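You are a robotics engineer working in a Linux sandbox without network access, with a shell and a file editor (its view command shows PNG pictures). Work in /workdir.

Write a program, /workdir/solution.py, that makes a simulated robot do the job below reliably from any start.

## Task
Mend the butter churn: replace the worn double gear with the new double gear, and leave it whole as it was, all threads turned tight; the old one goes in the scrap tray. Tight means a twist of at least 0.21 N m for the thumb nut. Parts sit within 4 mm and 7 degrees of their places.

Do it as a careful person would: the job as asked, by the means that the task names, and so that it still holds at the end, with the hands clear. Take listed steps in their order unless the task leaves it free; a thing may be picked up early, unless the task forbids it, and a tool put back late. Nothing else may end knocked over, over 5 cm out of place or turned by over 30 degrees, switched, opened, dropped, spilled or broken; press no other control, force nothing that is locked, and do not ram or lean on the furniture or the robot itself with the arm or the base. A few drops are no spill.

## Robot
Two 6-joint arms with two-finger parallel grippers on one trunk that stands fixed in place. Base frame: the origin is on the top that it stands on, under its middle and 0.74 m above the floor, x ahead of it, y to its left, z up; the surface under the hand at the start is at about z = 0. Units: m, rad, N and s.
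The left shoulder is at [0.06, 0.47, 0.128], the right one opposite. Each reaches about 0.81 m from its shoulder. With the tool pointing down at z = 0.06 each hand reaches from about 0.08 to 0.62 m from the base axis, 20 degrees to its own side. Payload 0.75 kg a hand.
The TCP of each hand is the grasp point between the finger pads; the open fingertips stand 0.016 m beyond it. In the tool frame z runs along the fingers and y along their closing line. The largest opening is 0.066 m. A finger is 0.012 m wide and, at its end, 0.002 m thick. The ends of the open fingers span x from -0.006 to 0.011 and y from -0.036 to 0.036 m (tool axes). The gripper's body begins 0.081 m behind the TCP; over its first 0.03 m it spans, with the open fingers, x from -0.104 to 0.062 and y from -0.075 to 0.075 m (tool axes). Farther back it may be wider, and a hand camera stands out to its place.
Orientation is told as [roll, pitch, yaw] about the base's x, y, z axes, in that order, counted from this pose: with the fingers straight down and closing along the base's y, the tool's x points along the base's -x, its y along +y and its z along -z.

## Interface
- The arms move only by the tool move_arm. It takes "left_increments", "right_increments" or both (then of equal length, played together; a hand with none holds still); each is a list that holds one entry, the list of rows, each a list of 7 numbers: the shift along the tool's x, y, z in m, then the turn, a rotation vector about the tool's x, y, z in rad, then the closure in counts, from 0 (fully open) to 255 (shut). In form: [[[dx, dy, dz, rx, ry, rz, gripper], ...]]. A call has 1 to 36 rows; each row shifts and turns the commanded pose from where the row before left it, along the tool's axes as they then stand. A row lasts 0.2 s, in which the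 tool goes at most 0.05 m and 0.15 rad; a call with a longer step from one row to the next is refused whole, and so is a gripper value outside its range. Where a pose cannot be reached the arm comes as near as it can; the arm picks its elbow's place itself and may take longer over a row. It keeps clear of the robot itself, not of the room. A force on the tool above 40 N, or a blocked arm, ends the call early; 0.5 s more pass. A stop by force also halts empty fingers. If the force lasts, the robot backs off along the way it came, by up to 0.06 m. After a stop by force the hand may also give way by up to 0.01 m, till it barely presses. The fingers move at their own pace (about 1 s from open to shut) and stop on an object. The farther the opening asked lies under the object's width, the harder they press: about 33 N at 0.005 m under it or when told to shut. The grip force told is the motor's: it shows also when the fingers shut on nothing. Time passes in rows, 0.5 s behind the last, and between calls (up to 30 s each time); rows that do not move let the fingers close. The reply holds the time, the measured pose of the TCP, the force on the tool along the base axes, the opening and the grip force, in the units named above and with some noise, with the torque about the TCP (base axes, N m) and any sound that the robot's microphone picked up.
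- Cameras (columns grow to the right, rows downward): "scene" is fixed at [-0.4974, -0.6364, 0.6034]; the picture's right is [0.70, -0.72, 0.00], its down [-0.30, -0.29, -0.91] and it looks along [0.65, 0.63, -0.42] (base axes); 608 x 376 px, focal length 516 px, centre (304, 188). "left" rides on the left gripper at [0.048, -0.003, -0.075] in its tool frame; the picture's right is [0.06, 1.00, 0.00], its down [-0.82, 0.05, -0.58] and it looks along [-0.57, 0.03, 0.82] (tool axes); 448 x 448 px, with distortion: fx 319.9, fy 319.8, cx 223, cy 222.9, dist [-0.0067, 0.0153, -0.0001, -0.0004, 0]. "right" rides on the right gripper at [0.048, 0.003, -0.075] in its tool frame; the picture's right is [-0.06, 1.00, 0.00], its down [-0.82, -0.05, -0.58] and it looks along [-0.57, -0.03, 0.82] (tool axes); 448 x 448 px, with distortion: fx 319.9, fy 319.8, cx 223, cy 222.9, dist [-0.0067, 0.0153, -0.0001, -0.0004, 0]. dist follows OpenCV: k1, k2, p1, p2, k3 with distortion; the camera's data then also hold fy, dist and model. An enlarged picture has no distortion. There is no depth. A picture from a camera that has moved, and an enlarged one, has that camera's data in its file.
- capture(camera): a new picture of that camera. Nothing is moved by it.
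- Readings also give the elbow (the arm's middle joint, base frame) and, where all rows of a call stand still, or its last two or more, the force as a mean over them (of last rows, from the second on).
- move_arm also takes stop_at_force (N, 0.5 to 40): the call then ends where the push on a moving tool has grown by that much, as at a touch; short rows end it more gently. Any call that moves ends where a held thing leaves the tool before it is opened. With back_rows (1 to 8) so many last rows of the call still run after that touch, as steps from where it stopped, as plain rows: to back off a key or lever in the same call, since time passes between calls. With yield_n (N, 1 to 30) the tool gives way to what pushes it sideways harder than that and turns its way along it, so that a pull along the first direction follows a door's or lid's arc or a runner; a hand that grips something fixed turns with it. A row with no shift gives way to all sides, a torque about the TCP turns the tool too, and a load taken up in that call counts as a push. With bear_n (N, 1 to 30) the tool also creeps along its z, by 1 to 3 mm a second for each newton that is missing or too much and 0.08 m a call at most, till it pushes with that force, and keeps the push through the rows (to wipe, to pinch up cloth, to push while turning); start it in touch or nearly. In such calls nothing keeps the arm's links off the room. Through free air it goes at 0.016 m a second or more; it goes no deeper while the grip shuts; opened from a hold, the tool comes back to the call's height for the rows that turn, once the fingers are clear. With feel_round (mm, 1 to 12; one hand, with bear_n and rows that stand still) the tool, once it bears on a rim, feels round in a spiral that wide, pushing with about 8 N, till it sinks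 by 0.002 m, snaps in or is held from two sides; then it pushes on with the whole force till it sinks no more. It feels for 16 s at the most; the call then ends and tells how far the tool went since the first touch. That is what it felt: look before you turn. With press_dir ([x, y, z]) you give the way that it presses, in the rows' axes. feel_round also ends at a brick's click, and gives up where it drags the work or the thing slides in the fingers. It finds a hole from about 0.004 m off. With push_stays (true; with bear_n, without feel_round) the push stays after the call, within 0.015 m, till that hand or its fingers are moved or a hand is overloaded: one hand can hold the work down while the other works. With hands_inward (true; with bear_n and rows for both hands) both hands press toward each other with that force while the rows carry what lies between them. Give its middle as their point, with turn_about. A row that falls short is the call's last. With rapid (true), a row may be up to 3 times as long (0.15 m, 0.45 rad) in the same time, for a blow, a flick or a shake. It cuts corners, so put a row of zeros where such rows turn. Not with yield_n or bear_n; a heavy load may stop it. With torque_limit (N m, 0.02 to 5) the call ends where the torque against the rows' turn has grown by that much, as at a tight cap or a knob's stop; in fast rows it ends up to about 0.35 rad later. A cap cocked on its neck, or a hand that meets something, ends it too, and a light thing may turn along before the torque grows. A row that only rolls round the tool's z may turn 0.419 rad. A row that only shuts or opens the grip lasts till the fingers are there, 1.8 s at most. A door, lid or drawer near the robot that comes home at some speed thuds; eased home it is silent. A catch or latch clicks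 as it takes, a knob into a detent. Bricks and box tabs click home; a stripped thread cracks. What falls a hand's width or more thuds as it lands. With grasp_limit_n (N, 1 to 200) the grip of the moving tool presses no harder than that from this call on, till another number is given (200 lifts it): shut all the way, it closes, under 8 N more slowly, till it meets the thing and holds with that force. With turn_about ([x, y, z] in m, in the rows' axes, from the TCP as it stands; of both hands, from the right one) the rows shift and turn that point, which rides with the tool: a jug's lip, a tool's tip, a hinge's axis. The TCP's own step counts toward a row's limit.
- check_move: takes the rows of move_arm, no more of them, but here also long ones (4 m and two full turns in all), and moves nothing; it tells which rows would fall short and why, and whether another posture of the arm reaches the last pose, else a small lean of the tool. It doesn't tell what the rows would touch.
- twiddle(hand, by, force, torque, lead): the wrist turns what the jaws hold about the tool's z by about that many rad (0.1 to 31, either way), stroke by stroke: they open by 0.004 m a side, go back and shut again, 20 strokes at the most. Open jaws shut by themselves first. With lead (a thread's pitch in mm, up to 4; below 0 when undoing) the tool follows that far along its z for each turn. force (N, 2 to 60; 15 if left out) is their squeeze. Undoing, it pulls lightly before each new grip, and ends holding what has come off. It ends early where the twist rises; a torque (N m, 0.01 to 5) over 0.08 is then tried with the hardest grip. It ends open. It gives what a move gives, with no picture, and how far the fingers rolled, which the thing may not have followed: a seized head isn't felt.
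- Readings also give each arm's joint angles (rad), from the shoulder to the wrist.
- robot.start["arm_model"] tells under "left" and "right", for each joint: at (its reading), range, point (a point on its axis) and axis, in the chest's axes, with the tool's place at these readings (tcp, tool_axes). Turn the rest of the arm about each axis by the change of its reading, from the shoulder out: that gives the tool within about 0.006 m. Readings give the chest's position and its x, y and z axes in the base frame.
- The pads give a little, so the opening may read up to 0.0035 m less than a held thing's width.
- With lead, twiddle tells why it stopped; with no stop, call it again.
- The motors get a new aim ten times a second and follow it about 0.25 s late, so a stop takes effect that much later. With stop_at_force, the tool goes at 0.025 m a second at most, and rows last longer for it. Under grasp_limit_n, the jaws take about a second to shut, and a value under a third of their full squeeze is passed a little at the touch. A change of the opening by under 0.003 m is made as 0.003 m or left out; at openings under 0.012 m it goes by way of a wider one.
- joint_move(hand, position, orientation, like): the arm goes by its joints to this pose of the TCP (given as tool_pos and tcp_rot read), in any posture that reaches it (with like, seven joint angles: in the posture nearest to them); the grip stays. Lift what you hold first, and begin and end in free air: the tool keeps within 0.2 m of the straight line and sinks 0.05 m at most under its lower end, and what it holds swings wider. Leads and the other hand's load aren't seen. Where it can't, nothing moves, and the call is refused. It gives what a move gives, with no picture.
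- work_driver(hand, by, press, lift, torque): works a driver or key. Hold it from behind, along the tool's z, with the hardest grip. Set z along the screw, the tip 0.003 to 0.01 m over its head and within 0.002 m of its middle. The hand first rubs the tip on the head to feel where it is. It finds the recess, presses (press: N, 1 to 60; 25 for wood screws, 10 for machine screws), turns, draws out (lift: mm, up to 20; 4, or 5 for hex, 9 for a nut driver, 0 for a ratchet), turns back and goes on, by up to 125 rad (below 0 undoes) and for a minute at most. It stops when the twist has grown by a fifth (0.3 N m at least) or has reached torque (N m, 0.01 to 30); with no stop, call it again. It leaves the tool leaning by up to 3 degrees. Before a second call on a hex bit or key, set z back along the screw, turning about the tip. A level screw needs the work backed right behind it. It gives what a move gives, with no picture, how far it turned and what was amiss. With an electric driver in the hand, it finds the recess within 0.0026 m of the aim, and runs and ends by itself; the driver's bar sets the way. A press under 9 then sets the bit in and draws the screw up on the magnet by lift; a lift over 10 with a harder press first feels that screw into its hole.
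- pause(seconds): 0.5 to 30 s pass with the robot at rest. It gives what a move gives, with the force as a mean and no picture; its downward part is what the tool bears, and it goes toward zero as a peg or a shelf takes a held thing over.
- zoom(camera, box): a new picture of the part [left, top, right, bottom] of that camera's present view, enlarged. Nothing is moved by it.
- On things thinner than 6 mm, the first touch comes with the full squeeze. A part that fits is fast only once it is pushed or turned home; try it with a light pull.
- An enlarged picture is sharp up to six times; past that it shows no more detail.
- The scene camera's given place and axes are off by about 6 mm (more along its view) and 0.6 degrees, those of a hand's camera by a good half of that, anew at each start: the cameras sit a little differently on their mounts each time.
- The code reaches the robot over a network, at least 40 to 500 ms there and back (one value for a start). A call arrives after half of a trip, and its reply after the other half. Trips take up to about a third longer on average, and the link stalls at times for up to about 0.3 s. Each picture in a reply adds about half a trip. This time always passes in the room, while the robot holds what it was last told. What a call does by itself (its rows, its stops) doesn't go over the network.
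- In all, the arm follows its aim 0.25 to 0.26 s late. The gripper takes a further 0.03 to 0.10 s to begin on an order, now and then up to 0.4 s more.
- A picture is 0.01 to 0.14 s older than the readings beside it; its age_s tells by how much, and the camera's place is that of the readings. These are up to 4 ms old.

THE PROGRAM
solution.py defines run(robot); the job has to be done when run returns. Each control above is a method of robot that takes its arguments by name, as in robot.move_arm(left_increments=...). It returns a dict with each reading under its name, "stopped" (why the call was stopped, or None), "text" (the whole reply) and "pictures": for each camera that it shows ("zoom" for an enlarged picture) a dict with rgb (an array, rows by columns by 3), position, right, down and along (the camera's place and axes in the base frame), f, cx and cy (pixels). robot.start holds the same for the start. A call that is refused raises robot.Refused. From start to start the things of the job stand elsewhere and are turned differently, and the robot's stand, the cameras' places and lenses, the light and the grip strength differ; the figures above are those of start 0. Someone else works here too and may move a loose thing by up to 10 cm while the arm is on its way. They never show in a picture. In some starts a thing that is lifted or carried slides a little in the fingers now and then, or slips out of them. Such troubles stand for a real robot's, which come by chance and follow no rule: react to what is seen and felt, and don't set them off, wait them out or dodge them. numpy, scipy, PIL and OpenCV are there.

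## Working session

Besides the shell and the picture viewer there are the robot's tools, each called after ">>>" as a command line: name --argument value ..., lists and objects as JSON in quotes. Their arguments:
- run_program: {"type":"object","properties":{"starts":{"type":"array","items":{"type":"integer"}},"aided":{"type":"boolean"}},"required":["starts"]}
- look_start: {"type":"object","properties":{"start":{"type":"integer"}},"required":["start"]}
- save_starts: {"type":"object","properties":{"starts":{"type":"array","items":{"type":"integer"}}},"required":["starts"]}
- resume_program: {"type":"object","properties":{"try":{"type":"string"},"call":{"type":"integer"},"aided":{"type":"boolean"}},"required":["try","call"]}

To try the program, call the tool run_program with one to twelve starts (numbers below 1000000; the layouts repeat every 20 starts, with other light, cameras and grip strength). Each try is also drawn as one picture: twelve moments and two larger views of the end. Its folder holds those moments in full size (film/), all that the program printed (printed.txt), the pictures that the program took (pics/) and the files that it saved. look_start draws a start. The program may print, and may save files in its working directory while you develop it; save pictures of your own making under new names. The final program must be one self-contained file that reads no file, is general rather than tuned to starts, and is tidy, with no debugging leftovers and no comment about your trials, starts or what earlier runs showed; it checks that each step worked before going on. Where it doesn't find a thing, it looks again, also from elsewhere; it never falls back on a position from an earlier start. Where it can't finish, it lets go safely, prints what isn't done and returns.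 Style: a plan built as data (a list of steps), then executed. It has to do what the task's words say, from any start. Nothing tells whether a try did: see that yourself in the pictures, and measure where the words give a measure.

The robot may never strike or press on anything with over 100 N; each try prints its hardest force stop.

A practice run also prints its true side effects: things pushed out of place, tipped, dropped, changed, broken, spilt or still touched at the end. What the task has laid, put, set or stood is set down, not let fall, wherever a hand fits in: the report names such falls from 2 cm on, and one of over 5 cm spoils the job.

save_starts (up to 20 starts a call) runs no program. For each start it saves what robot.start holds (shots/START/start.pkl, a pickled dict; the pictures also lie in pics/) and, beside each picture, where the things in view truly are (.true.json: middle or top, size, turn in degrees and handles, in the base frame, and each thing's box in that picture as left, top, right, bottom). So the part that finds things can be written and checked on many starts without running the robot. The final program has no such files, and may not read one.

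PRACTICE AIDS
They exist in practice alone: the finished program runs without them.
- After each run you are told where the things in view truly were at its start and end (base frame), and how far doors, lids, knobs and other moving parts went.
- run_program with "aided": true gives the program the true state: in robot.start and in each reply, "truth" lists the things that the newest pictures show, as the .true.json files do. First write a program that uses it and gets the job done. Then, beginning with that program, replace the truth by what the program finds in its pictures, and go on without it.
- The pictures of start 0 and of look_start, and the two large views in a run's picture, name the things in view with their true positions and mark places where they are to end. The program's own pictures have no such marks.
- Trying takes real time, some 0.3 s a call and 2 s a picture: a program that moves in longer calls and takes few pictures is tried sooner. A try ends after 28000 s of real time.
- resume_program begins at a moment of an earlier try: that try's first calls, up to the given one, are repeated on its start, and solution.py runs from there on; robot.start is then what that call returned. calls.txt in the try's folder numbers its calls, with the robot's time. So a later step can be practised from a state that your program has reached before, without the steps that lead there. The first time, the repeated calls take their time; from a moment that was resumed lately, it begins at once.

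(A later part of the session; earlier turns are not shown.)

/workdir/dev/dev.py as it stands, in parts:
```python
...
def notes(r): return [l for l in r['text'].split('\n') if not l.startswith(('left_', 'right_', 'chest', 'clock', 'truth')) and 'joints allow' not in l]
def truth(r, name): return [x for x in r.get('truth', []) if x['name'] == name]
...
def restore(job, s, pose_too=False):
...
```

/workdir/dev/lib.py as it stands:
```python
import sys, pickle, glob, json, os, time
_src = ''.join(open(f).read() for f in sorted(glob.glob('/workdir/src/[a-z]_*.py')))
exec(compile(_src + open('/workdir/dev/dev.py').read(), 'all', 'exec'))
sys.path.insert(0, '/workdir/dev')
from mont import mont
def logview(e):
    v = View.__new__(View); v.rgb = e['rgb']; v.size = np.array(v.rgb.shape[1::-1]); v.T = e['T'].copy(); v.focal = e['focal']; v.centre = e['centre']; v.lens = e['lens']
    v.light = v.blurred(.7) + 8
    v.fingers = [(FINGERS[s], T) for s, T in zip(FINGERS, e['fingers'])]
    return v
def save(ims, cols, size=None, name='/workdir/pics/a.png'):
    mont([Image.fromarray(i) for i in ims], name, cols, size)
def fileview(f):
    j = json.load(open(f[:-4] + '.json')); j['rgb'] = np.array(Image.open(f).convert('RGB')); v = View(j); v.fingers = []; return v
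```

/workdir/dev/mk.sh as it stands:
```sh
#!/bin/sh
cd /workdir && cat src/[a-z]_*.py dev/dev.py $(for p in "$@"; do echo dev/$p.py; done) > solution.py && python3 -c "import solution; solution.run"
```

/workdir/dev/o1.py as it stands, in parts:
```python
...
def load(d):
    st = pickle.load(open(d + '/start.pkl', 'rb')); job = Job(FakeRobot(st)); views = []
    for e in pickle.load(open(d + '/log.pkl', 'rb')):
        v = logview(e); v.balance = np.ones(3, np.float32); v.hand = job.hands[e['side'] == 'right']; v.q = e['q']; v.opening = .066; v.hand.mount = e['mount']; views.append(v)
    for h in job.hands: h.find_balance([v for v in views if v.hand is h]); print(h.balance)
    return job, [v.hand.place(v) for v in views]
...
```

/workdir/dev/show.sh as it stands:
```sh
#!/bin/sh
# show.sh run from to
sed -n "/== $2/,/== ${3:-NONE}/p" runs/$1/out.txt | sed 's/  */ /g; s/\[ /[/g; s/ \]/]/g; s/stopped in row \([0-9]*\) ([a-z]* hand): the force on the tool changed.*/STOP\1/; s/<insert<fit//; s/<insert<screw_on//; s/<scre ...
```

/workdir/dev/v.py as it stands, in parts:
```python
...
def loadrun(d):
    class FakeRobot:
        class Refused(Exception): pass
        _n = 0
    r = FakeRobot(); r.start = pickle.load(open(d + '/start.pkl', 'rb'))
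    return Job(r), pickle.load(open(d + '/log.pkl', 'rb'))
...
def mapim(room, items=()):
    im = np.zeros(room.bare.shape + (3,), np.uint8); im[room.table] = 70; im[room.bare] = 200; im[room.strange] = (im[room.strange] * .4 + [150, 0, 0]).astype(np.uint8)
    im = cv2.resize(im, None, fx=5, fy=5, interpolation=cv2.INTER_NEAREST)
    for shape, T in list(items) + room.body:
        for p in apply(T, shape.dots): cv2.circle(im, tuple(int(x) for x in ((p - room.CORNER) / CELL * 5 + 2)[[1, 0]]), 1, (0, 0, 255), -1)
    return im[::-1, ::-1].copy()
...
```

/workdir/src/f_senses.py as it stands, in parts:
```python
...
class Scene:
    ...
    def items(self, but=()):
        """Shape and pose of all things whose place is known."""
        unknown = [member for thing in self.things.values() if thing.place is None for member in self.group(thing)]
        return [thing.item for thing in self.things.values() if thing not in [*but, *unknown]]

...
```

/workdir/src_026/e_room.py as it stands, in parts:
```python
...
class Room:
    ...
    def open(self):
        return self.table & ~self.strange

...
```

```bash
cd /workdir && W=200 sh dev/show.sh 029_start92 'drop' | head -80; grep -h "LOST" runs/*/out.txt | cut -c1-250
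```

```text
== drop first nut 75 1 from call 152
 r #153 t327 travel<reach_for<take p [259.5 -457.26 46.42] r1.06 miss [-0.9 1.11 0.37 -0.09 0.05 0.07] F [0. 0.4 1.] Mz 0.01 w42.8 
 see[42] first nut True 0.84/138 change [-0.2 -0.08 0.13 0.63 -0.16 0.76] tilt 0.5 z 0.2
 r #155 t329 go<reach_for<take p [260.96 -459.26 38.86] r1.02 miss [0.89 -0.37 0.69 0.05 -0.1 -0.07] F [0.2 0.4 0.2] Mz 0.02 w42.8 
 r #156 t330 go<reach_for<take p [259.13 -458.85 22.04] r1.02 miss [-0.92 -0.08 -0.64 0.03 0.23 -0.22] F [-0.1 -0.3 1.6] Mz -0.03 w42.8 
 r #157 t331 go<settle<reach_for p [259.2 -458.79 22.04] r1.02 miss [-0.85 -0.02 -0.64 -0.1 0.15 0.52] F [-0.8 -0.5 -0.6] Mz -0.02 w42.8 
 r #158 t333 grip<lift<take p [259.69 -458.76 22.16] r1.02 miss F [0.2 -0.3 -0.7] Mz -0.02 w28.8 
 r #159 t334 go<lift<take p [259.22 -458.7 36.64] r1.02 miss [-0.49 0.14 -0.52 0.06 -0.15 -0.08] F [0.3 0.8 -2.4] Mz 0.04 w28.8 
 r #160 t338 travel<bring<drop p [262.1 -460.43 122.2] r0.53 miss [2.27 -0.57 0.22 0.07 -0.17 -0.44] F [-0.7 -0.3 -1.4] Mz -0.03 w28.8 
 r #162 t347 travel<drop p [261.16 -459.09 117.9] r-2.83 miss [-0.95 1.34 -0.12 0.37 0.99 0.49] F [0.1 0.6 0.2] Mz 0.00 w28.8 
 r #163 t348 grip<drop p [261.05 -459.1 117.69] r-2.83 miss F [-0.8 -0.6 1.3] Mz 0.02 w65.9 heard: thud
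 r #164 t350 drop p [260.94 -459.01 117.59] r-2.83 miss F [0.7 0.2 0.3] Mz -0.03 w65.9 
DROP first nut 75 from [266. -446. 114.]
drop first nut 75 1: dropped
 r #165 t351 grip<write_off_drops<take_stock p [260.83 -458.99 117.46] r-2.83 miss F [0.1 -0.9 0.7] Mz 0.00 w42.8 
 r #167 t361 travel<look_at<look_closely p [257.31 -447.63 70.41] r-0.02 miss [-2.44 -0.72 -2.21 0.12 0.61 0.45] F [-0.7 0.1 1.2] Mz -0.02 w42.8 
 recognise[43] first nut [269.59 -448.93 0.] 0.35/60 0.81/104 0.46/92 [271.64 -440.48 9.5] yaw -109.4 tilt 95.2
FOUND first nut after 1 pictures at [269. -448. 9.] tilt 95 None view 43
 r #169 t373 travel<reach_for<take p [259.33 -476.76 45.87] r-2.42 miss [0.18 -1.93 -0.44 -0.21 0.42 -0.16] F [0.5 -0.7 0.3] Mz 0.06 w42.8 
 see[44] first nut True 0.30/47 0.89/145 change [-0.38 -2.18 7.7 -3.75 0.56 -3.29] tilt 91.5 z 17.2
 r #171 t374 go<reach_for<take p [258.94 -468.89 50.51] r-2.31 miss [-0.29 0.58 0.68 0.19 -0.31 0.04] F [2.4 -1.3 -0.8] Mz 0.09 w42.8 
 r #172 t376 go<reach_for<take p [263.4 -459.77 37.] r-2.33 miss [-2.22 -4.37 8.17 -0.03 0.06 -0.02] F [-1.9 -1.6 5.7] Mz 0.20 w42.8 right hand out of reach, approached as far as the arm can: row 5 (r
 r #173 t378 go<reach_for<take p [256.3 -471.63 53.81] r-2.30 miss [-0.97 2.14 -2.47 0.36 0.29 0.18] F [0.7 0.4 -3.2] Mz -0.05 w42.8 
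 r #174 t380 travel<reach_for<take p [254.08 -476.42 53.13] r-2.40 miss [-2.1 0.02 -0.79 0.19 0.31 0.04] F [0.4 0.3 1.1] Mz 0.03 w42.8 
 see[45] first nut True 0.92/144 change [0.2 0.03 -0.47 -0.12 0.05 0.08] tilt 91.4 z 16.7
 r #176 t382 go<reach_for<take p [257.96 -471.58 47.22] r-2.41 miss [-0.61 0.09 -0.17 -0.09 0.12 -0.09] F [-0.1 -0.6 0.7] Mz 0.08 w42.8 
 r #177 t383 go<reach_for<take p [262.19 -466.51 40.16] r-2.43 miss [-3.38 -10.44 13.24 0.15 0.03 -0.17] F [0. -1.4 4.3] Mz 0.13 w42.8 right hand out of reach, approached as far as the arm can: row 3 
 r #178 t384 go<reach_for<take p [254.14 -473.75 52.07] r-2.40 miss [-2.32 2.6 -1.46 0.13 -0.01 -0.06] F [0.3 1.4 -3.1] Mz -0.05 w42.8 
 r #179 t386 travel<reach_for<take p [257.27 -477.12 54.3] r-2.39 miss [0.84 -0.7 0.84 0.19 0.25 0.09] F [0. -0.1 0.8] Mz 0.03 w42.8 
 see[46] first nut True 0.91/147 change [-0.1 0.26 0.26 -0.09 -0.01 0.13] tilt 91.3 z 17.0
 r #181 t388 go<reach_for<take p [258.64 -470.98 46.38] r-2.41 miss [0.14 0.47 -1.26 -0.11 0.1 -0.01] F [-0.7 0.1 1.1] Mz 0.04 w42.8 
 r #182 t389 go<reach_for<take p [261.14 -465.78 40.8] r-2.43 miss [-4.36 -9.94 13.6 0.04 0.03 -0.1] F [-0.1 -1.5 1.5] Mz 0.02 w42.8 right hand out of reach, approached as far as the arm can: row 3 (r
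 r #183 t391 go<reach_for<take p [254.72 -474.75 51.05] r-2.41 miss [-1.69 1.39 -2.72 0.28 0.13 0.1] F [-0.6 0.6 -1.6] Mz -0.07 w42.8 
 r #184 t392 travel<reach_for<take p [256.75 -476.04 54.23] r-2.40 miss [0.36 0.14 0.5 0.09 0.03 0.09] F [-1.3 0.5 0.4] Mz 0.05 w42.8 
 see[47] first nut True 0.93/151 change [-0.28 -0.27 -0.12 -0.09 0. -0.43] tilt 91.2 z 16.9
 r #186 t394 go<reach_for<take p [257.82 -471.62 47.19] r-2.41 miss [-0.18 -0.01 -0.34 0.01 0.17 0.04] F [0.4 -0.7 0.9] Mz 0.06 w42.8 
 r #187 t395 go<reach_for<take p [260.62 -465.91 40.64] r-2.42 miss [-4.49 -9.85 13.55 -0.02 0.26 -0.1] F [-0.9 0.6 1.6] Mz 0.07 w42.8 right hand out of reach, approached as far as the arm can: row 3 
 r #188 t396 go<reach_for<take p [254.34 -473.64 51.91] r-2.40 miss [-1.52 2.64 -1.75 0.38 0.24 0.18] F [0.5 -0.7 -0.6] Mz -0.08 w42.8 
drop first nut 75 1: the fingers do not get round the first nut
 r #189 t411 travel<rest<travel p [258.13 -472.11 359.3] r-0.00 miss [-1.77 -1.99 -0.7 -0.04 -0.15 -0.82] F [-0.7 -0.2 -3.] Mz 0.04 w42.8 
 l #190 t419 travel<reach_for<take p [117.75 108.86 49.45] r-0.01 miss [-0.46 5.41 -4.51 1.26 -0.78 -0.41] F [0.9 -0.9 1.3] Mz 0.05 w36.0 
 see[48] new gear True 0.85/445 change [0.03 -0.3 -0.33 -0.08 0.02 0.02] tilt 0.0 z 0.9
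 l #192 t421 go<reach_for<take p [118.66 102.93 46.61] r0.00 miss [0.41 -0.29 0.96 -0.24 -0.22 -0.06] F [-0.1 0.2 1.6] Mz 0.00 w36.0 
 l #193 t423 go<reach_for<take p [118.43 103.6 30.39] r0.00 miss [0.17 0.4 -0.55 0.14 -0.12 0.01] F [0. -0.5 0.6] Mz 0.00 w36.0 
 l #194 t424 grip<lift<take p [118.23 103.72 30.08] r0.01 miss F [-0.9 -0.5 7.8] Mz -0.05 w21.2 
 l #195 t426 go<lift<take p [118.26 105.08 40.64] r0.01 miss [0.03 1.39 -4.44 0.97 0.12 0.11] F [0. 0.4 -2.8] Mz -0.04 w21.2 
 l #196 t429 travel<bring<park p [110.63 273.37 71.82] r0.09 miss [-0.03 -4.11 2.69 -0.98 -0.05 -0.21] F [0.2 -2.2 0.9] Mz 0.07 w21.2 
 see[49] new gear True 0.91/452 change [0.12 -0.12 -0.26 -0.07 -0.14 -0.06] tilt 1.1 z 42.4
 l #198 t431 go<touch_down<park p [112.68 278.76 45.33] r0.10 miss [2.07 1.19 0.93 -0.24 -0.25 0.13] F [-0.6 0.2 0.9] Mz -0.02 w21.2 
 l #199 t434 go<touch_down<park p [110.49 278.93 30.59] r0.09 miss [-0.12 1.37 13.19 -0.03 -0.16 0.07] F [-0.1 -0.2 2.1] Mz -0.02 w21.2 STOP10
 l #200 t435 grip<let_go<park p [110.08 279.25 30.58] r0.10 miss F [-0.3 -0.2 -0.8] Mz 0.01 w36.4 
 l #201 t436 go<let_go<park p [109.72 281.74 52.88] r0.10 miss [-0.5 2.58 -1.04 0.68 0.15 -0.11] F [0. 0.6 -1.5] Mz 0.02 w36.4 
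 see[50] new gear True 0.86/452 change [0.44 0.62 0.25 0.12 0.11 -0.09] tilt 0.1 z 1.4
drop first nut 75 1: there is no room on the table for the first nut
drop first nut 75 1: there is no room on the table for the first nut
drop first nut 75 1: there is no room on the table for the first nut
drop first nut 75 1: there is no room on the table for the first nut
drop first nut 75 1: there is no room on the table for the first nut
drop first nut 75 1: there is no room on the table for the first nut
 done False real 167
    LOST #176 [ -39.97 -160.44  124.18] 0.0 ['heard: thud', 'stopped in row 7 (right hand): the held thing left the tool; the commanded pose is now the measured one']
```

```bash
cd /workdir && for r in runs/0[12]*; do if grep -q "left the tool\|LOST" $r/out.txt 2>/dev/null; then echo "#### $r"; grep -B4 "left the tool\|LOST" $r/out.txt | sed 's/  */ /g' | cut -c1-230; fi; done; grep -n -A2 "drop first nut 75\b.*slip\|slipped" runs/026_start88/out.txt | cut -c1-200 | head; sed -n '170,180p' runs/029_start90/calls.txt | cut -c1-250
```

```text
#### runs/021_start41
 r #153 t299 grip<regrip<unscrew p [222.75 -84.04 205.28] r2.84 miss F [2.7 5.5 0.7] Mz 0.01 w28.5 
 r #154 t303 turn<unscrew p [222.39 -82.82 206.72] r-2.84 miss F [1.3 3.4 3.7] Mz -0.01 w28.5 
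 r #155 t304 grip<close_on<unscrew p [222.29 -82.92 206.72] r-2.85 miss F [2.1 3.4 1.6] Mz -0.06 w28.5 
 r #156 t305 go<unscrew p [222.29 -83.41 219.73] r-2.84 miss [ 0. -0.49 0.01 -0.07 -0.09 -0.1 ] F [-1.3 -1.7 -2.7] Mz 0.00 w28.5 
 r #157 t309 travel<bring<park p [ 132.14 -119.44 215.27] r-1.80 miss [102.18 110.23 153.11 0. -0.25 81.99] F [ 0. 0.2 -0.5] Mz 0.01 w0.0 heard: thud | stopped in row 10 (right hand): the held thing left the tool; the commanded po
#### runs/025_start73
 r #161 t306 grip<regrip<unscrew p [ 115.71 -161.12 207.92] r2.84 miss F [0.7 0.6 1. ] Mz 0.02 w29.0 
 r #162 t310 turn<unscrew p [ 115.4 -161.04 207.96] r-2.84 miss F [-1.3 2.2 4.8] Mz 0.01 w29.0 
 r #163 t311 grip<close_on<unscrew p [ 115.4 -161.04 207.96] r-2.84 miss F [0. 1.8 4.2] Mz -0.01 w29.0 
 r #164 t312 go<unscrew p [ 115.46 -161.45 221.94] r-2.84 miss [ 0.06 -0.42 0.98 -0.06 -0.1 -0.12] F [ 0.5 0.3 -2.4] Mz -0.03 w29.0 
 r #165 t314 travel<bring<park p [ 125.39 -144.59 253.83] r-2.57 miss [-114.78 -125.1 191.41 0.26 -0.71 157.63] F [-0.8 -2.6 -1.4] Mz -0.02 w0.0 stopped in row 4 (right hand): the held thing left the tool; the commanded pose is no
#### runs/027_start88
[0.1676, 0.3085, 0.019] 0.0285
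['stopped in row 7 (left hand): the held thing left the tool; the commanded pose is now the measured one'] [0.1677, 0.3022, 0.0391] 0.0
#### runs/029_start90
 r #172 t323 go<reach_for<take p [ -39.77 -159.64 36.52] r0.56 miss [ 0.21 0.32 -0.69 0.08 0.07 -0.21] F [-0.1 0.3 1.8] Mz 0.02 w42.9 
 r #173 t324 go<reach_for<take p [ -40.73 -160.25 21.78] r0.55 miss [-0.73 -0.34 0.08 0. -0.18 0.74] F [-0.6 -0.1 1.6] Mz -0.01 w42.9 
 r #174 t325 grip<lift<take p [ -40.83 -160.13 21.68] r0.54 miss F [-0.1 -0.6 7.8] Mz 0.04 w28.9 
 r #175 t327 go<lift<take p [ -40.22 -161.05 33.3 ] r0.55 miss [ 0.61 -0.84 -3.38 -0.2 -0.22 -0.46] F [ 1.5 0.7 -2.3] Mz 0.01 w28.9 
 LOST #176 [ -39.97 -160.44 124.18] 0.0 ['heard: thud', 'stopped in row 7 (right hand): the held thing left the tool; the commanded pose is now the measured one']
263:drop first nut 85 2: the part slipped out of the left hand
264-    l #242 t523 grip<write_off_drops<take_stock p [169.76 288.26  41.38] r0.00 miss [-1.09  0.16 -2.    0.03  0.17 -0.32] F [0.6 0.  0.4] Mz 0.00 w43.1 
265-    l #243 t525 travel<look_at<look_closely p [160.6  293.64  67.55] r-0.04 miss [-1.39  0.07 -0.19  0.19  0.17  0.36] F [ 1.3 -1.4 -0.8] Mz 0.02 w43.1 
--
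404:drop first nut 85 2: the part slipped out of the left hand
405-    l #376 t840 grip<write_off_drops<take_stock p [151.46 300.    63.16] r1.30 miss [ 6.43  7.72 -5.35 42.8  -2.84 33.77] F [-0.6  1.  -0.7] Mz 0.06 w43.1 
406-    l #377 t843 travel<look_at<look_closely p [143.1  303.    67.43] r-0.02 miss [ 0.22  0.06 -0.31  0.14  0.1  -0.18] F [ 0.2 -2.  -0.2] Mz 0.00 w43.1 
170 321.5 s capture
171 322.7 s move_arm
172 324.1 s move_arm
173 325.1 s move_arm
174 326.8 s move_arm
175 329.1 s move_arm
176 330.4 s move_arm
177 332.9 s move_arm
178 333.0 s capture
179 337.1 s move_arm
180 337.1 s capture
```

View /workdir/runs/029_start90/film.png

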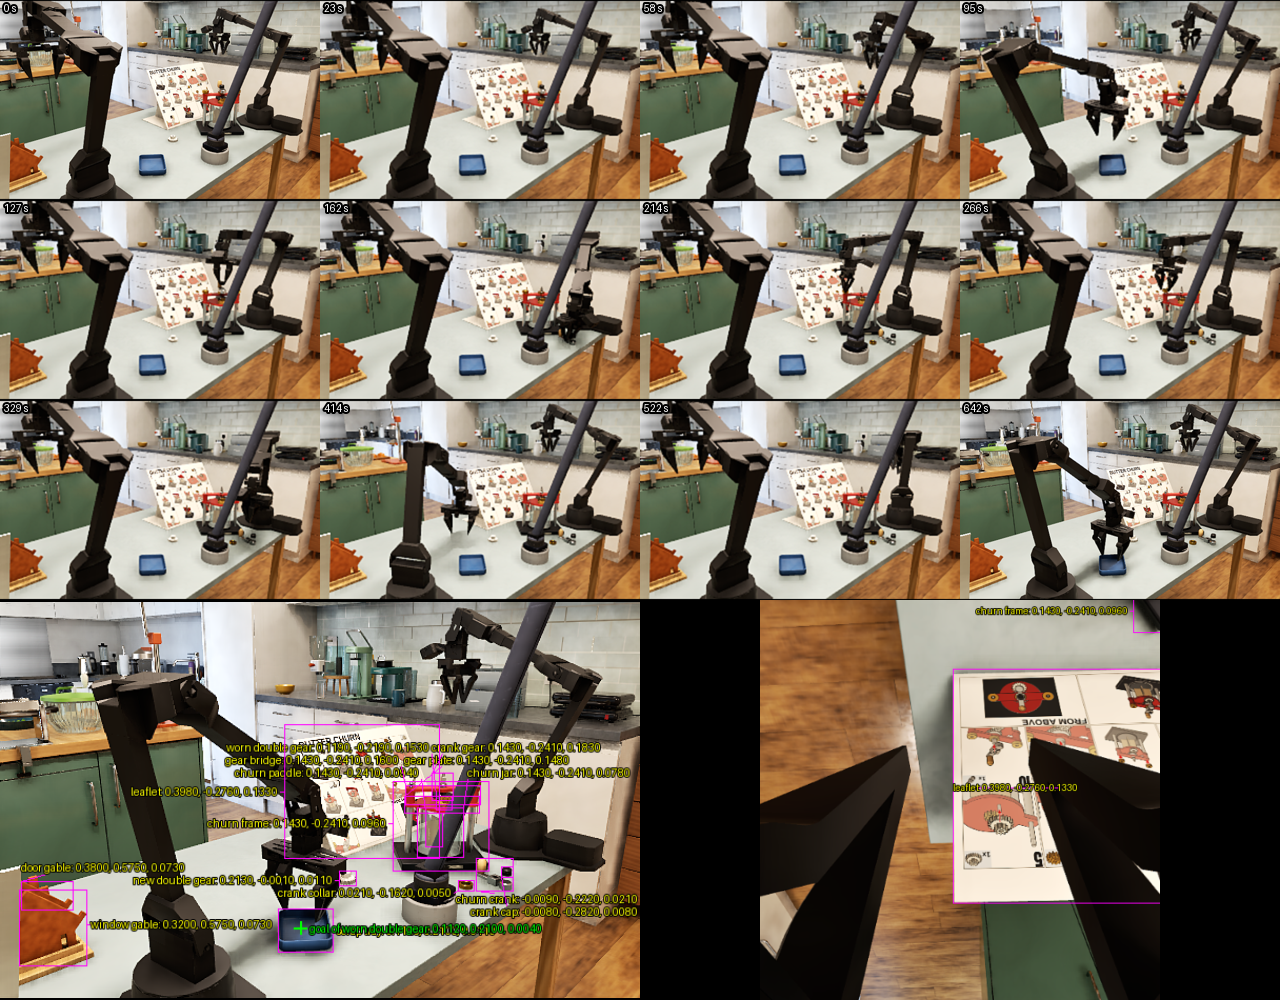

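```bash
cd /workdir && cat > dev/p6.py <<'E'
def _run(robot):
    M = pickle.load(open('/workdir/runs/029_start90/moves.pkl', 'rb'))
    ims = []
    def pic():
        r = robot.capture(camera='right'); ims.append(r['pictures']['right']['rgb']); print(r['clock'], [(x['centre'], x['tilt']) for x in truth(r, 'thumb nut')])
    pic()
    for k in range(12):
        r = robot.move_arm(right_increments=[[[0, 0, -.0125, 0, 0, 0, 255]]]); print(notes(r), r['right_tool_pos'], r['right_gripper_width'])
        pic()
        if r['stopped']:
            for j in range(4): pic()
            break
    ims = ims[-8:] + [ims[0]] * 8
    Image.fromarray(np.vstack([np.hstack([cv2.resize(i, (400, 400)) for i in ims[k:k + 4]]) for k in (0, 4)])).save('/workdir/pics/a.png')
E
sh dev/mk.sh p6
```

```text
(no output)
```

>>> resume_program --try "029_start90" --call 174 --aided true

```text
start 90: the program crashed; ended at 327 s after 1 calls; force stops 0; side effects: churn nut0 is still touched; picture: runs/030_start90/film.png
truly, at the start (base frame, m): churn frame middle [0.143, -0.241, 0.096], turned -132.0 degrees; churn jar middle [0.143, -0.241, 0.078], turned -132.0 degrees; churn paddle middle [0.143, -0.241, 0.094], turned -132.0 degrees; gear plate middle [0.143, -0.241, 0.148], turned -132.0 degrees; new double gear middle [0.213, -0.001, 0.011], turned -13.0 degrees; crank gear middle [0.143, -0.241, 0.183], turned -132.0 degrees; gear bridge middle [0.143, -0.241, 0.16], turned -132.0 degrees; crank collar middle [0.143, -0.241, 0.183], turned -132.0 degrees; churn crank middle [0.147, -0.244, 0.208], turned -132.0 degrees; crank cap middle [0.143, -0.241, 0.211], turned -132.0 degrees; thumb nut middle [0.192, -0.187, 0.186], turned -132.0 degrees; worn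 double gear middle [0.119, -0.219, 0.153], turned -132.0 degrees; churn scrap top [0.112, 0.21, 0.004], turned 141.0 degrees; window gable middle [0.32, 0.575, 0.073], turned 90.0 degrees; door gable middle [0.38, 0.575, 0.073], turned 90.0 degrees; leaflet middle [0.398, -0.276, 0.133], turned -91.0 degrees
truly, at the end (base frame, m): churn frame middle [0.143, -0.241, 0.096], turned -132.0 degrees; churn jar middle [0.143, -0.241, 0.078], turned -132.0 degrees; churn paddle middle [0.143, -0.241, 0.094], turned -132.0 degrees; gear plate middle [0.143, -0.241, 0.148], turned -132.0 degrees; new double gear middle [0.213, -0.001, 0.011], turned -13.0 degrees; crank gear middle [0.143, -0.241, 0.183], turned -132.0 degrees; gear bridge middle [0.143, -0.241, 0.16], turned -132.0 degrees; crank collar middle [0.021, -0.162, 0.005], turned -45.0 degrees; churn crank middle [-0.009, -0.222, 0.021], turned -104.0 degrees; thumb nut middle [-0.04, -0.163, 0.02], turned -165.0 degrees; worn double gear middle [0.119, -0.219, 0.153], turned -132.0 degrees; churn scrap top [0.112, 0.21, 0.004], turned 141.0 degrees; window gable middle [0.32, 0.575, 0.073], turned 90.0 degrees; door gable middle [0.38, 0.575, 0.073], turned 90.0 degrees; gingerbread wall middle [0.44, 0.575, 0.045], turned 90.0 degrees; scrap tray middle [0.112, 0.21, 0.011], turned 141.0 degrees
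Traceback (most recent call last):
KeyError: 'clock'

Traceback (most recent call last):
  File "solution.py", line 2030, in run
    try: _run(robot)
         ~~~~^^^^^^^
  File "solution.py", line 2040, in _run
    pic()
    ~~~^^
  File "solution.py", line 2039, in pic
    r = robot.capture(camera='right'); ims.append(r['pictures']['right']['rgb']); print(r['clock'], [(x['centre'], x['tilt']) for x in truth(r, 'thumb nut')])
                                                                                        ~^^^^^^^^^
KeyError: 'clock'
```

```bash
cd /workdir && ls runs | tail -3 && sed -i "s/print(r\['clock'\], /print(/" dev/p6.py && cat dev/p6.py | head -8 && sh dev/mk.sh p6
```

```text
029_start90
029_start92
030_start90
def _run(robot):
    M = pickle.load(open('/workdir/runs/029_start90/moves.pkl', 'rb'))
    ims = []
    def pic():
        r = robot.capture(camera='right'); ims.append(r['pictures']['right']['rgb']); print([(x['centre'], x['tilt']) for x in truth(r, 'thumb nut')])
    pic()
    for k in range(12):
        r = robot.move_arm(right_increments=[[[0, 0, -.0125, 0, 0, 0, 255]]]); print(notes(r), r['right_tool_pos'], r['right_gripper_width'])
```

>>> resume_program --try "029_start90" --call 174 --aided true

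```text
start 90: the program ran to its end; ended at 333 s after 17 calls; force stops 0; side effects: churn nut0 on the floor; picture: runs/031_start90/film.png
truly, at the start (base frame, m): churn frame middle [0.143, -0.241, 0.096], turned -132.0 degrees; churn jar middle [0.143, -0.241, 0.078], turned -132.0 degrees; churn paddle middle [0.143, -0.241, 0.094], turned -132.0 degrees; gear plate middle [0.143, -0.241, 0.148], turned -132.0 degrees; new double gear middle [0.213, -0.001, 0.011], turned -13.0 degrees; crank gear middle [0.143, -0.241, 0.183], turned -132.0 degrees; gear bridge middle [0.143, -0.241, 0.16], turned -132.0 degrees; crank collar middle [0.143, -0.241, 0.183], turned -132.0 degrees; churn crank middle [0.147, -0.244, 0.208], turned -132.0 degrees; crank cap middle [0.143, -0.241, 0.211], turned -132.0 degrees; thumb nut middle [0.192, -0.187, 0.186], turned -132.0 degrees; worn double gear middle [0.119, -0.219, 0.153], turned -132.0 degrees; churn scrap top [0.112, 0.21, 0.004], turned 141.0 degrees; window gable middle [0.32, 0.575, 0.073], turned 90.0 degrees; door gable middle [0.38, 0.575, 0.073], turned 90.0 degrees; leaflet middle [0.398, -0.276, 0.133], turned -91.0 degrees
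truly, at the end (base frame, m): churn frame middle [0.143, -0.241, 0.096], turned -132.0 degrees; churn jar middle [0.143, -0.241, 0.078], turned -132.0 degrees; churn paddle middle [0.143, -0.241, 0.094], turned -132.0 degrees; gear plate middle [0.143, -0.241, 0.148], turned -132.0 degrees; new double gear middle [0.213, -0.001, 0.011], turned -13.0 degrees; crank gear middle [0.143, -0.241, 0.183], turned -132.0 degrees; gear bridge middle [0.143, -0.241, 0.16], turned -132.0 degrees; crank collar middle [0.021, -0.162, 0.005], turned -45.0 degrees; churn crank middle [-0.009, -0.222, 0.021], turned -104.0 degrees; crank cap middle [-0.008, -0.282, 0.008], turned -70.0 degrees; worn double gear middle [0.119, -0.219, 0.153], turned -132.0 degrees; churn scrap top [0.112, 0.21, 0.004], turned 141.0 degrees; window gable middle [0.32, 0.575, 0.073], turned 90.0 degrees; door gable middle [0.38, 0.575, 0.073], turned 90.0 degrees; gingerbread wall middle [0.44, 0.575, 0.045], turned 90.0 degrees; biscuit rack middle [0.41, 0.575, 0.011], turned 90.0 degrees
[([-0.04, -0.163, 0.02], 0)]
[] [-0.0428, -0.1577, 0.0444] 0.0289
[([-0.04, -0.164, 0.031], 0)]
[] [-0.0433, -0.1589, 0.0583] 0.0289
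[([-0.041, -0.165, 0.045], 0)]
[] [-0.0443, -0.1584, 0.0697] 0.0289
[([-0.042, -0.165, 0.057], 0)]
[] [-0.0442, -0.1585, 0.0834] 0.0289
[([-0.042, -0.165, 0.07], 0)]
[] [-0.0446, -0.1584, 0.0958] 0.03
[([-0.06, -0.162, 0.018], 98)]
['heard: thud, thud', 'stopped in row 1 (right hand): the held thing left the tool; the commanded pose is now the measured one'] [-0.0448, -0.1592, 0.0986] 0.0
[([-0.804, -0.116, -0.704], 149)]
[([-0.907, -0.112, -0.675], 164)]
[([-0.924, -0.109, -0.687], 24)]
[([-0.87, -0.113, -0.709], 86)]
[([-0.812, -0.136, -0.724], 64)]
```

View /workdir/pics/a.png

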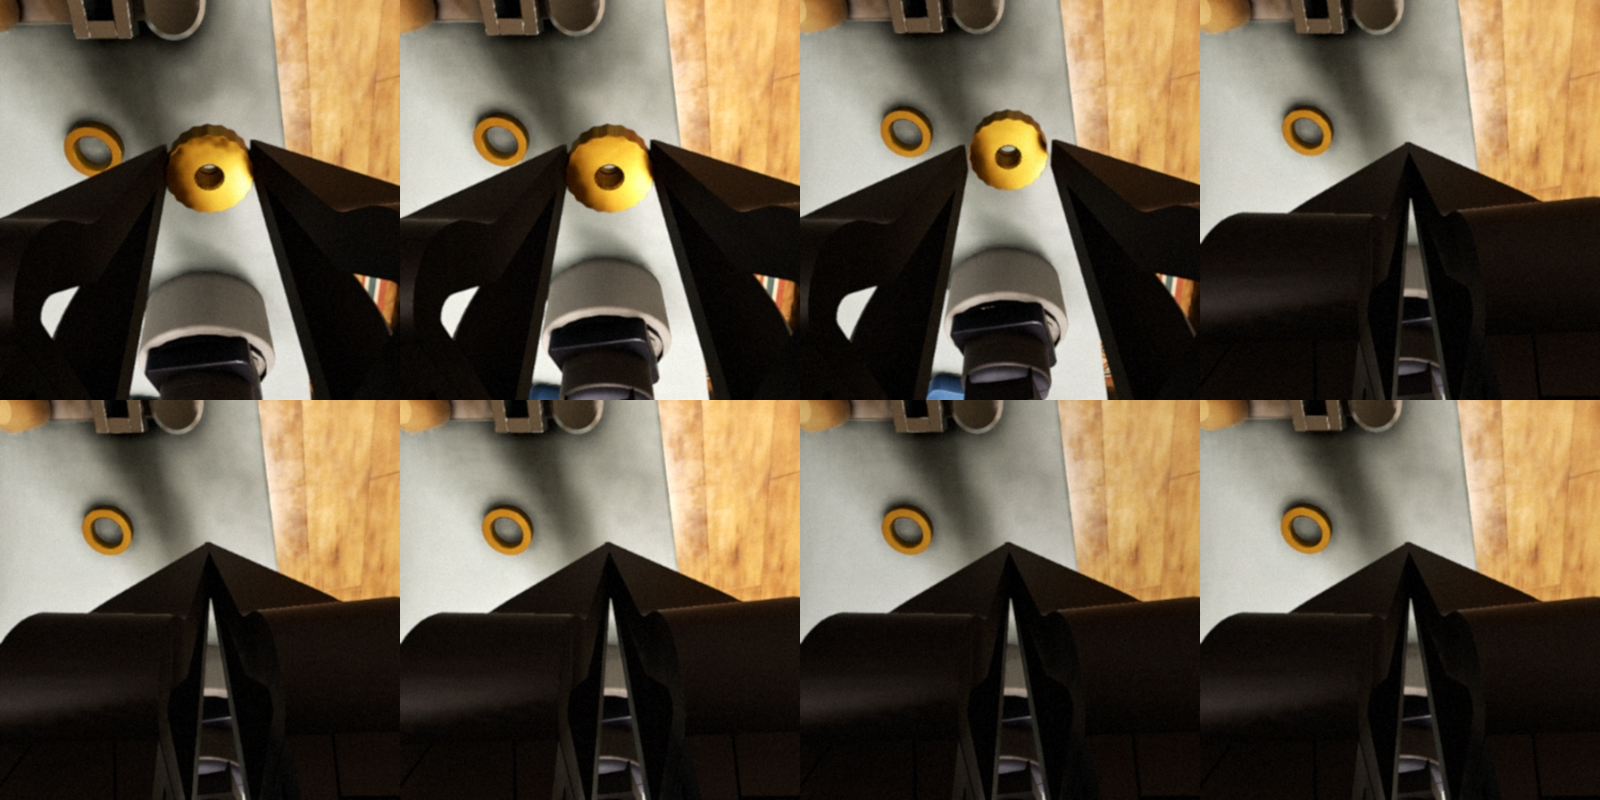

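```bash
cd /workdir && cat runs/031_start90/calls.txt | tail -22; cat runs/027_start88/out.txt | cut -c1-200 | head -30; cat runs/028_start88/out.txt | cut -c1-200 | head
```

```text
170 321.5 s capture
171 322.7 s move_arm
172 324.1 s move_arm
173 325.1 s move_arm
174 326.8 s move_arm
175 326.9 s capture
176 327.7 s move_arm
177 327.8 s capture
178 328.6 s move_arm
179 328.6 s capture
180 329.4 s move_arm
181 329.5 s capture
182 330.3 s move_arm
183 330.4 s capture
184 331.2 s move_arm
185 331.3 s capture
186 332.0 s move_arm
187 332.1 s capture
188 332.2 s capture
189 332.3 s capture
190 332.4 s capture
191 332.5 s capture
[0.1676, 0.3085, 0.019] 0.0285
['stopped in row 7 (left hand): the held thing left the tool; the commanded pose is now the measured one'] [0.1677, 0.3022, 0.0391] 0.0
[] [0.1643, 0.3089, 0.0201] 0.0285 [-0.4, 0.3, -1.1] 33.3
[] [0.1641, 0.3085, 0.0239] 0.0285 [-0.5, -0.1, -2.5] 33.3
[] [0.1655, 0.3062, 0.0288] 0.0285 [0.0, 0.5, -1.9] 33.2
[] [0.1669, 0.3034, 0.0337] 0.0285 [0.0, -0.2, -2.2] 32.7
[] [0.1677, 0.3012, 0.0386] 0.0285 [0.6, 0.0, -1.7] 33.3
[] [0.1685, 0.2991, 0.0444] 0.0285 [0.3, -0.1, -2.1] 33.4
[] [0.1697, 0.2968, 0.0498] 0.0285 [0.2, 0.3, -2.2] 33.0
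```

```bash
cd /workdir && python3 - <<'E'
exec(open('/workdir/dev/v.py').read().split("if __name__")[0])
M=pickle.load(open('runs/029_start92/moves.pkl','rb'))
for m in M:
    if m['step'].startswith('drop') and not m['ok']: print(m['who'], m['q'], m['aim'])
job,L=loadrun('runs/029_start92'); h=job.hands[1]; print(h.chain.low,h.chain.high, h.chain.points)
ims=[]
for r in ['029_start90','029_start92','026_start88','026_start94','025_start85','025_start71','024_start60','024_start65']:
    job,L=loadrun('runs/'+r); restore(job,pickle.load(open(sorted(glob.glob('runs/'+r+'/state_*'))[-1],'rb')),True)
    ims.append(mapim(job.room,job.items())[100:460,20:780])
save(ims,2,None,'/workdir/pics/b.png')
E
grep -h "out of reach" runs/029_start92/out.txt | head -2 | cut -c150-400; grep -rh "out of reach" runs/029_start92/*.txt | tail -1 | cut -c1-600; ls runs/029_start92 | head -20
```

```text
go<reach_for<take [-0.57 -0.21  2.69  0.78  1.01 -2.33] [-0.53 -0.17  2.7   0.83  0.96 -2.36]
go<reach_for<take [-0.66 -0.17  2.68  0.8   1.08 -2.43] [-0.59 -0.12  2.7   0.87  1.01 -2.47]
go<reach_for<take [-0.65 -0.18  2.68  0.8   1.08 -2.43] [-0.6  -0.12  2.7   0.87  1.01 -2.47]
go<reach_for<take [-0.66 -0.18  2.68  0.8   1.08 -2.42] [-0.6  -0.13  2.71  0.87  1.   -2.46]
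go<touch_down<park [ 1.32 -0.28  2.59  0.02  0.82  0.09] [ 1.33 -0.22  2.6   0.05  0.76  0.09]
[-3.05 -1.82  0.03 -3.05 -1.83 -3.05] [3.05 1.22 3.11 3.05 2.2  3.05] [[ 0.06 -0.47  0.08]
 [ 0.06 -0.47  0.13]
 [ 0.04 -0.48  0.43]
 [ 0.19 -0.37  0.5 ]
 [ 0.27 -0.32  0.54]
 [ 0.27 -0.32  0.43]]
t hand out of reach, approached as far as the arm can: row 5 (row 5: the arm would meet the robot's body; 
8 right hand out of reach, approached as far as the arm can: row 3 (row 3: the arm would meet the robot's body; 
    r #187 t395 go<reach_for<take p [ 260.62 -465.91   40.64] r-2.42 miss [-4.49 -9.85 13.55 -0.02  0.26 -0.1 ] F [-0.9  0.6  1.6] Mz 0.07 w42.8 right hand out of reach, approached as far as the arm can: row 3 (row 3: the arm would meet the robot's body; 
calls.txt
film
film.png
log.pkl
moves.pkl
out.txt
pics
printed.txt
solution.py
start.pkl
state_0001.pkl
state_0047.pkl
state_0062.pkl
state_0076.pkl
state_0090.pkl
state_0152.pkl
state_0202.pkl
```

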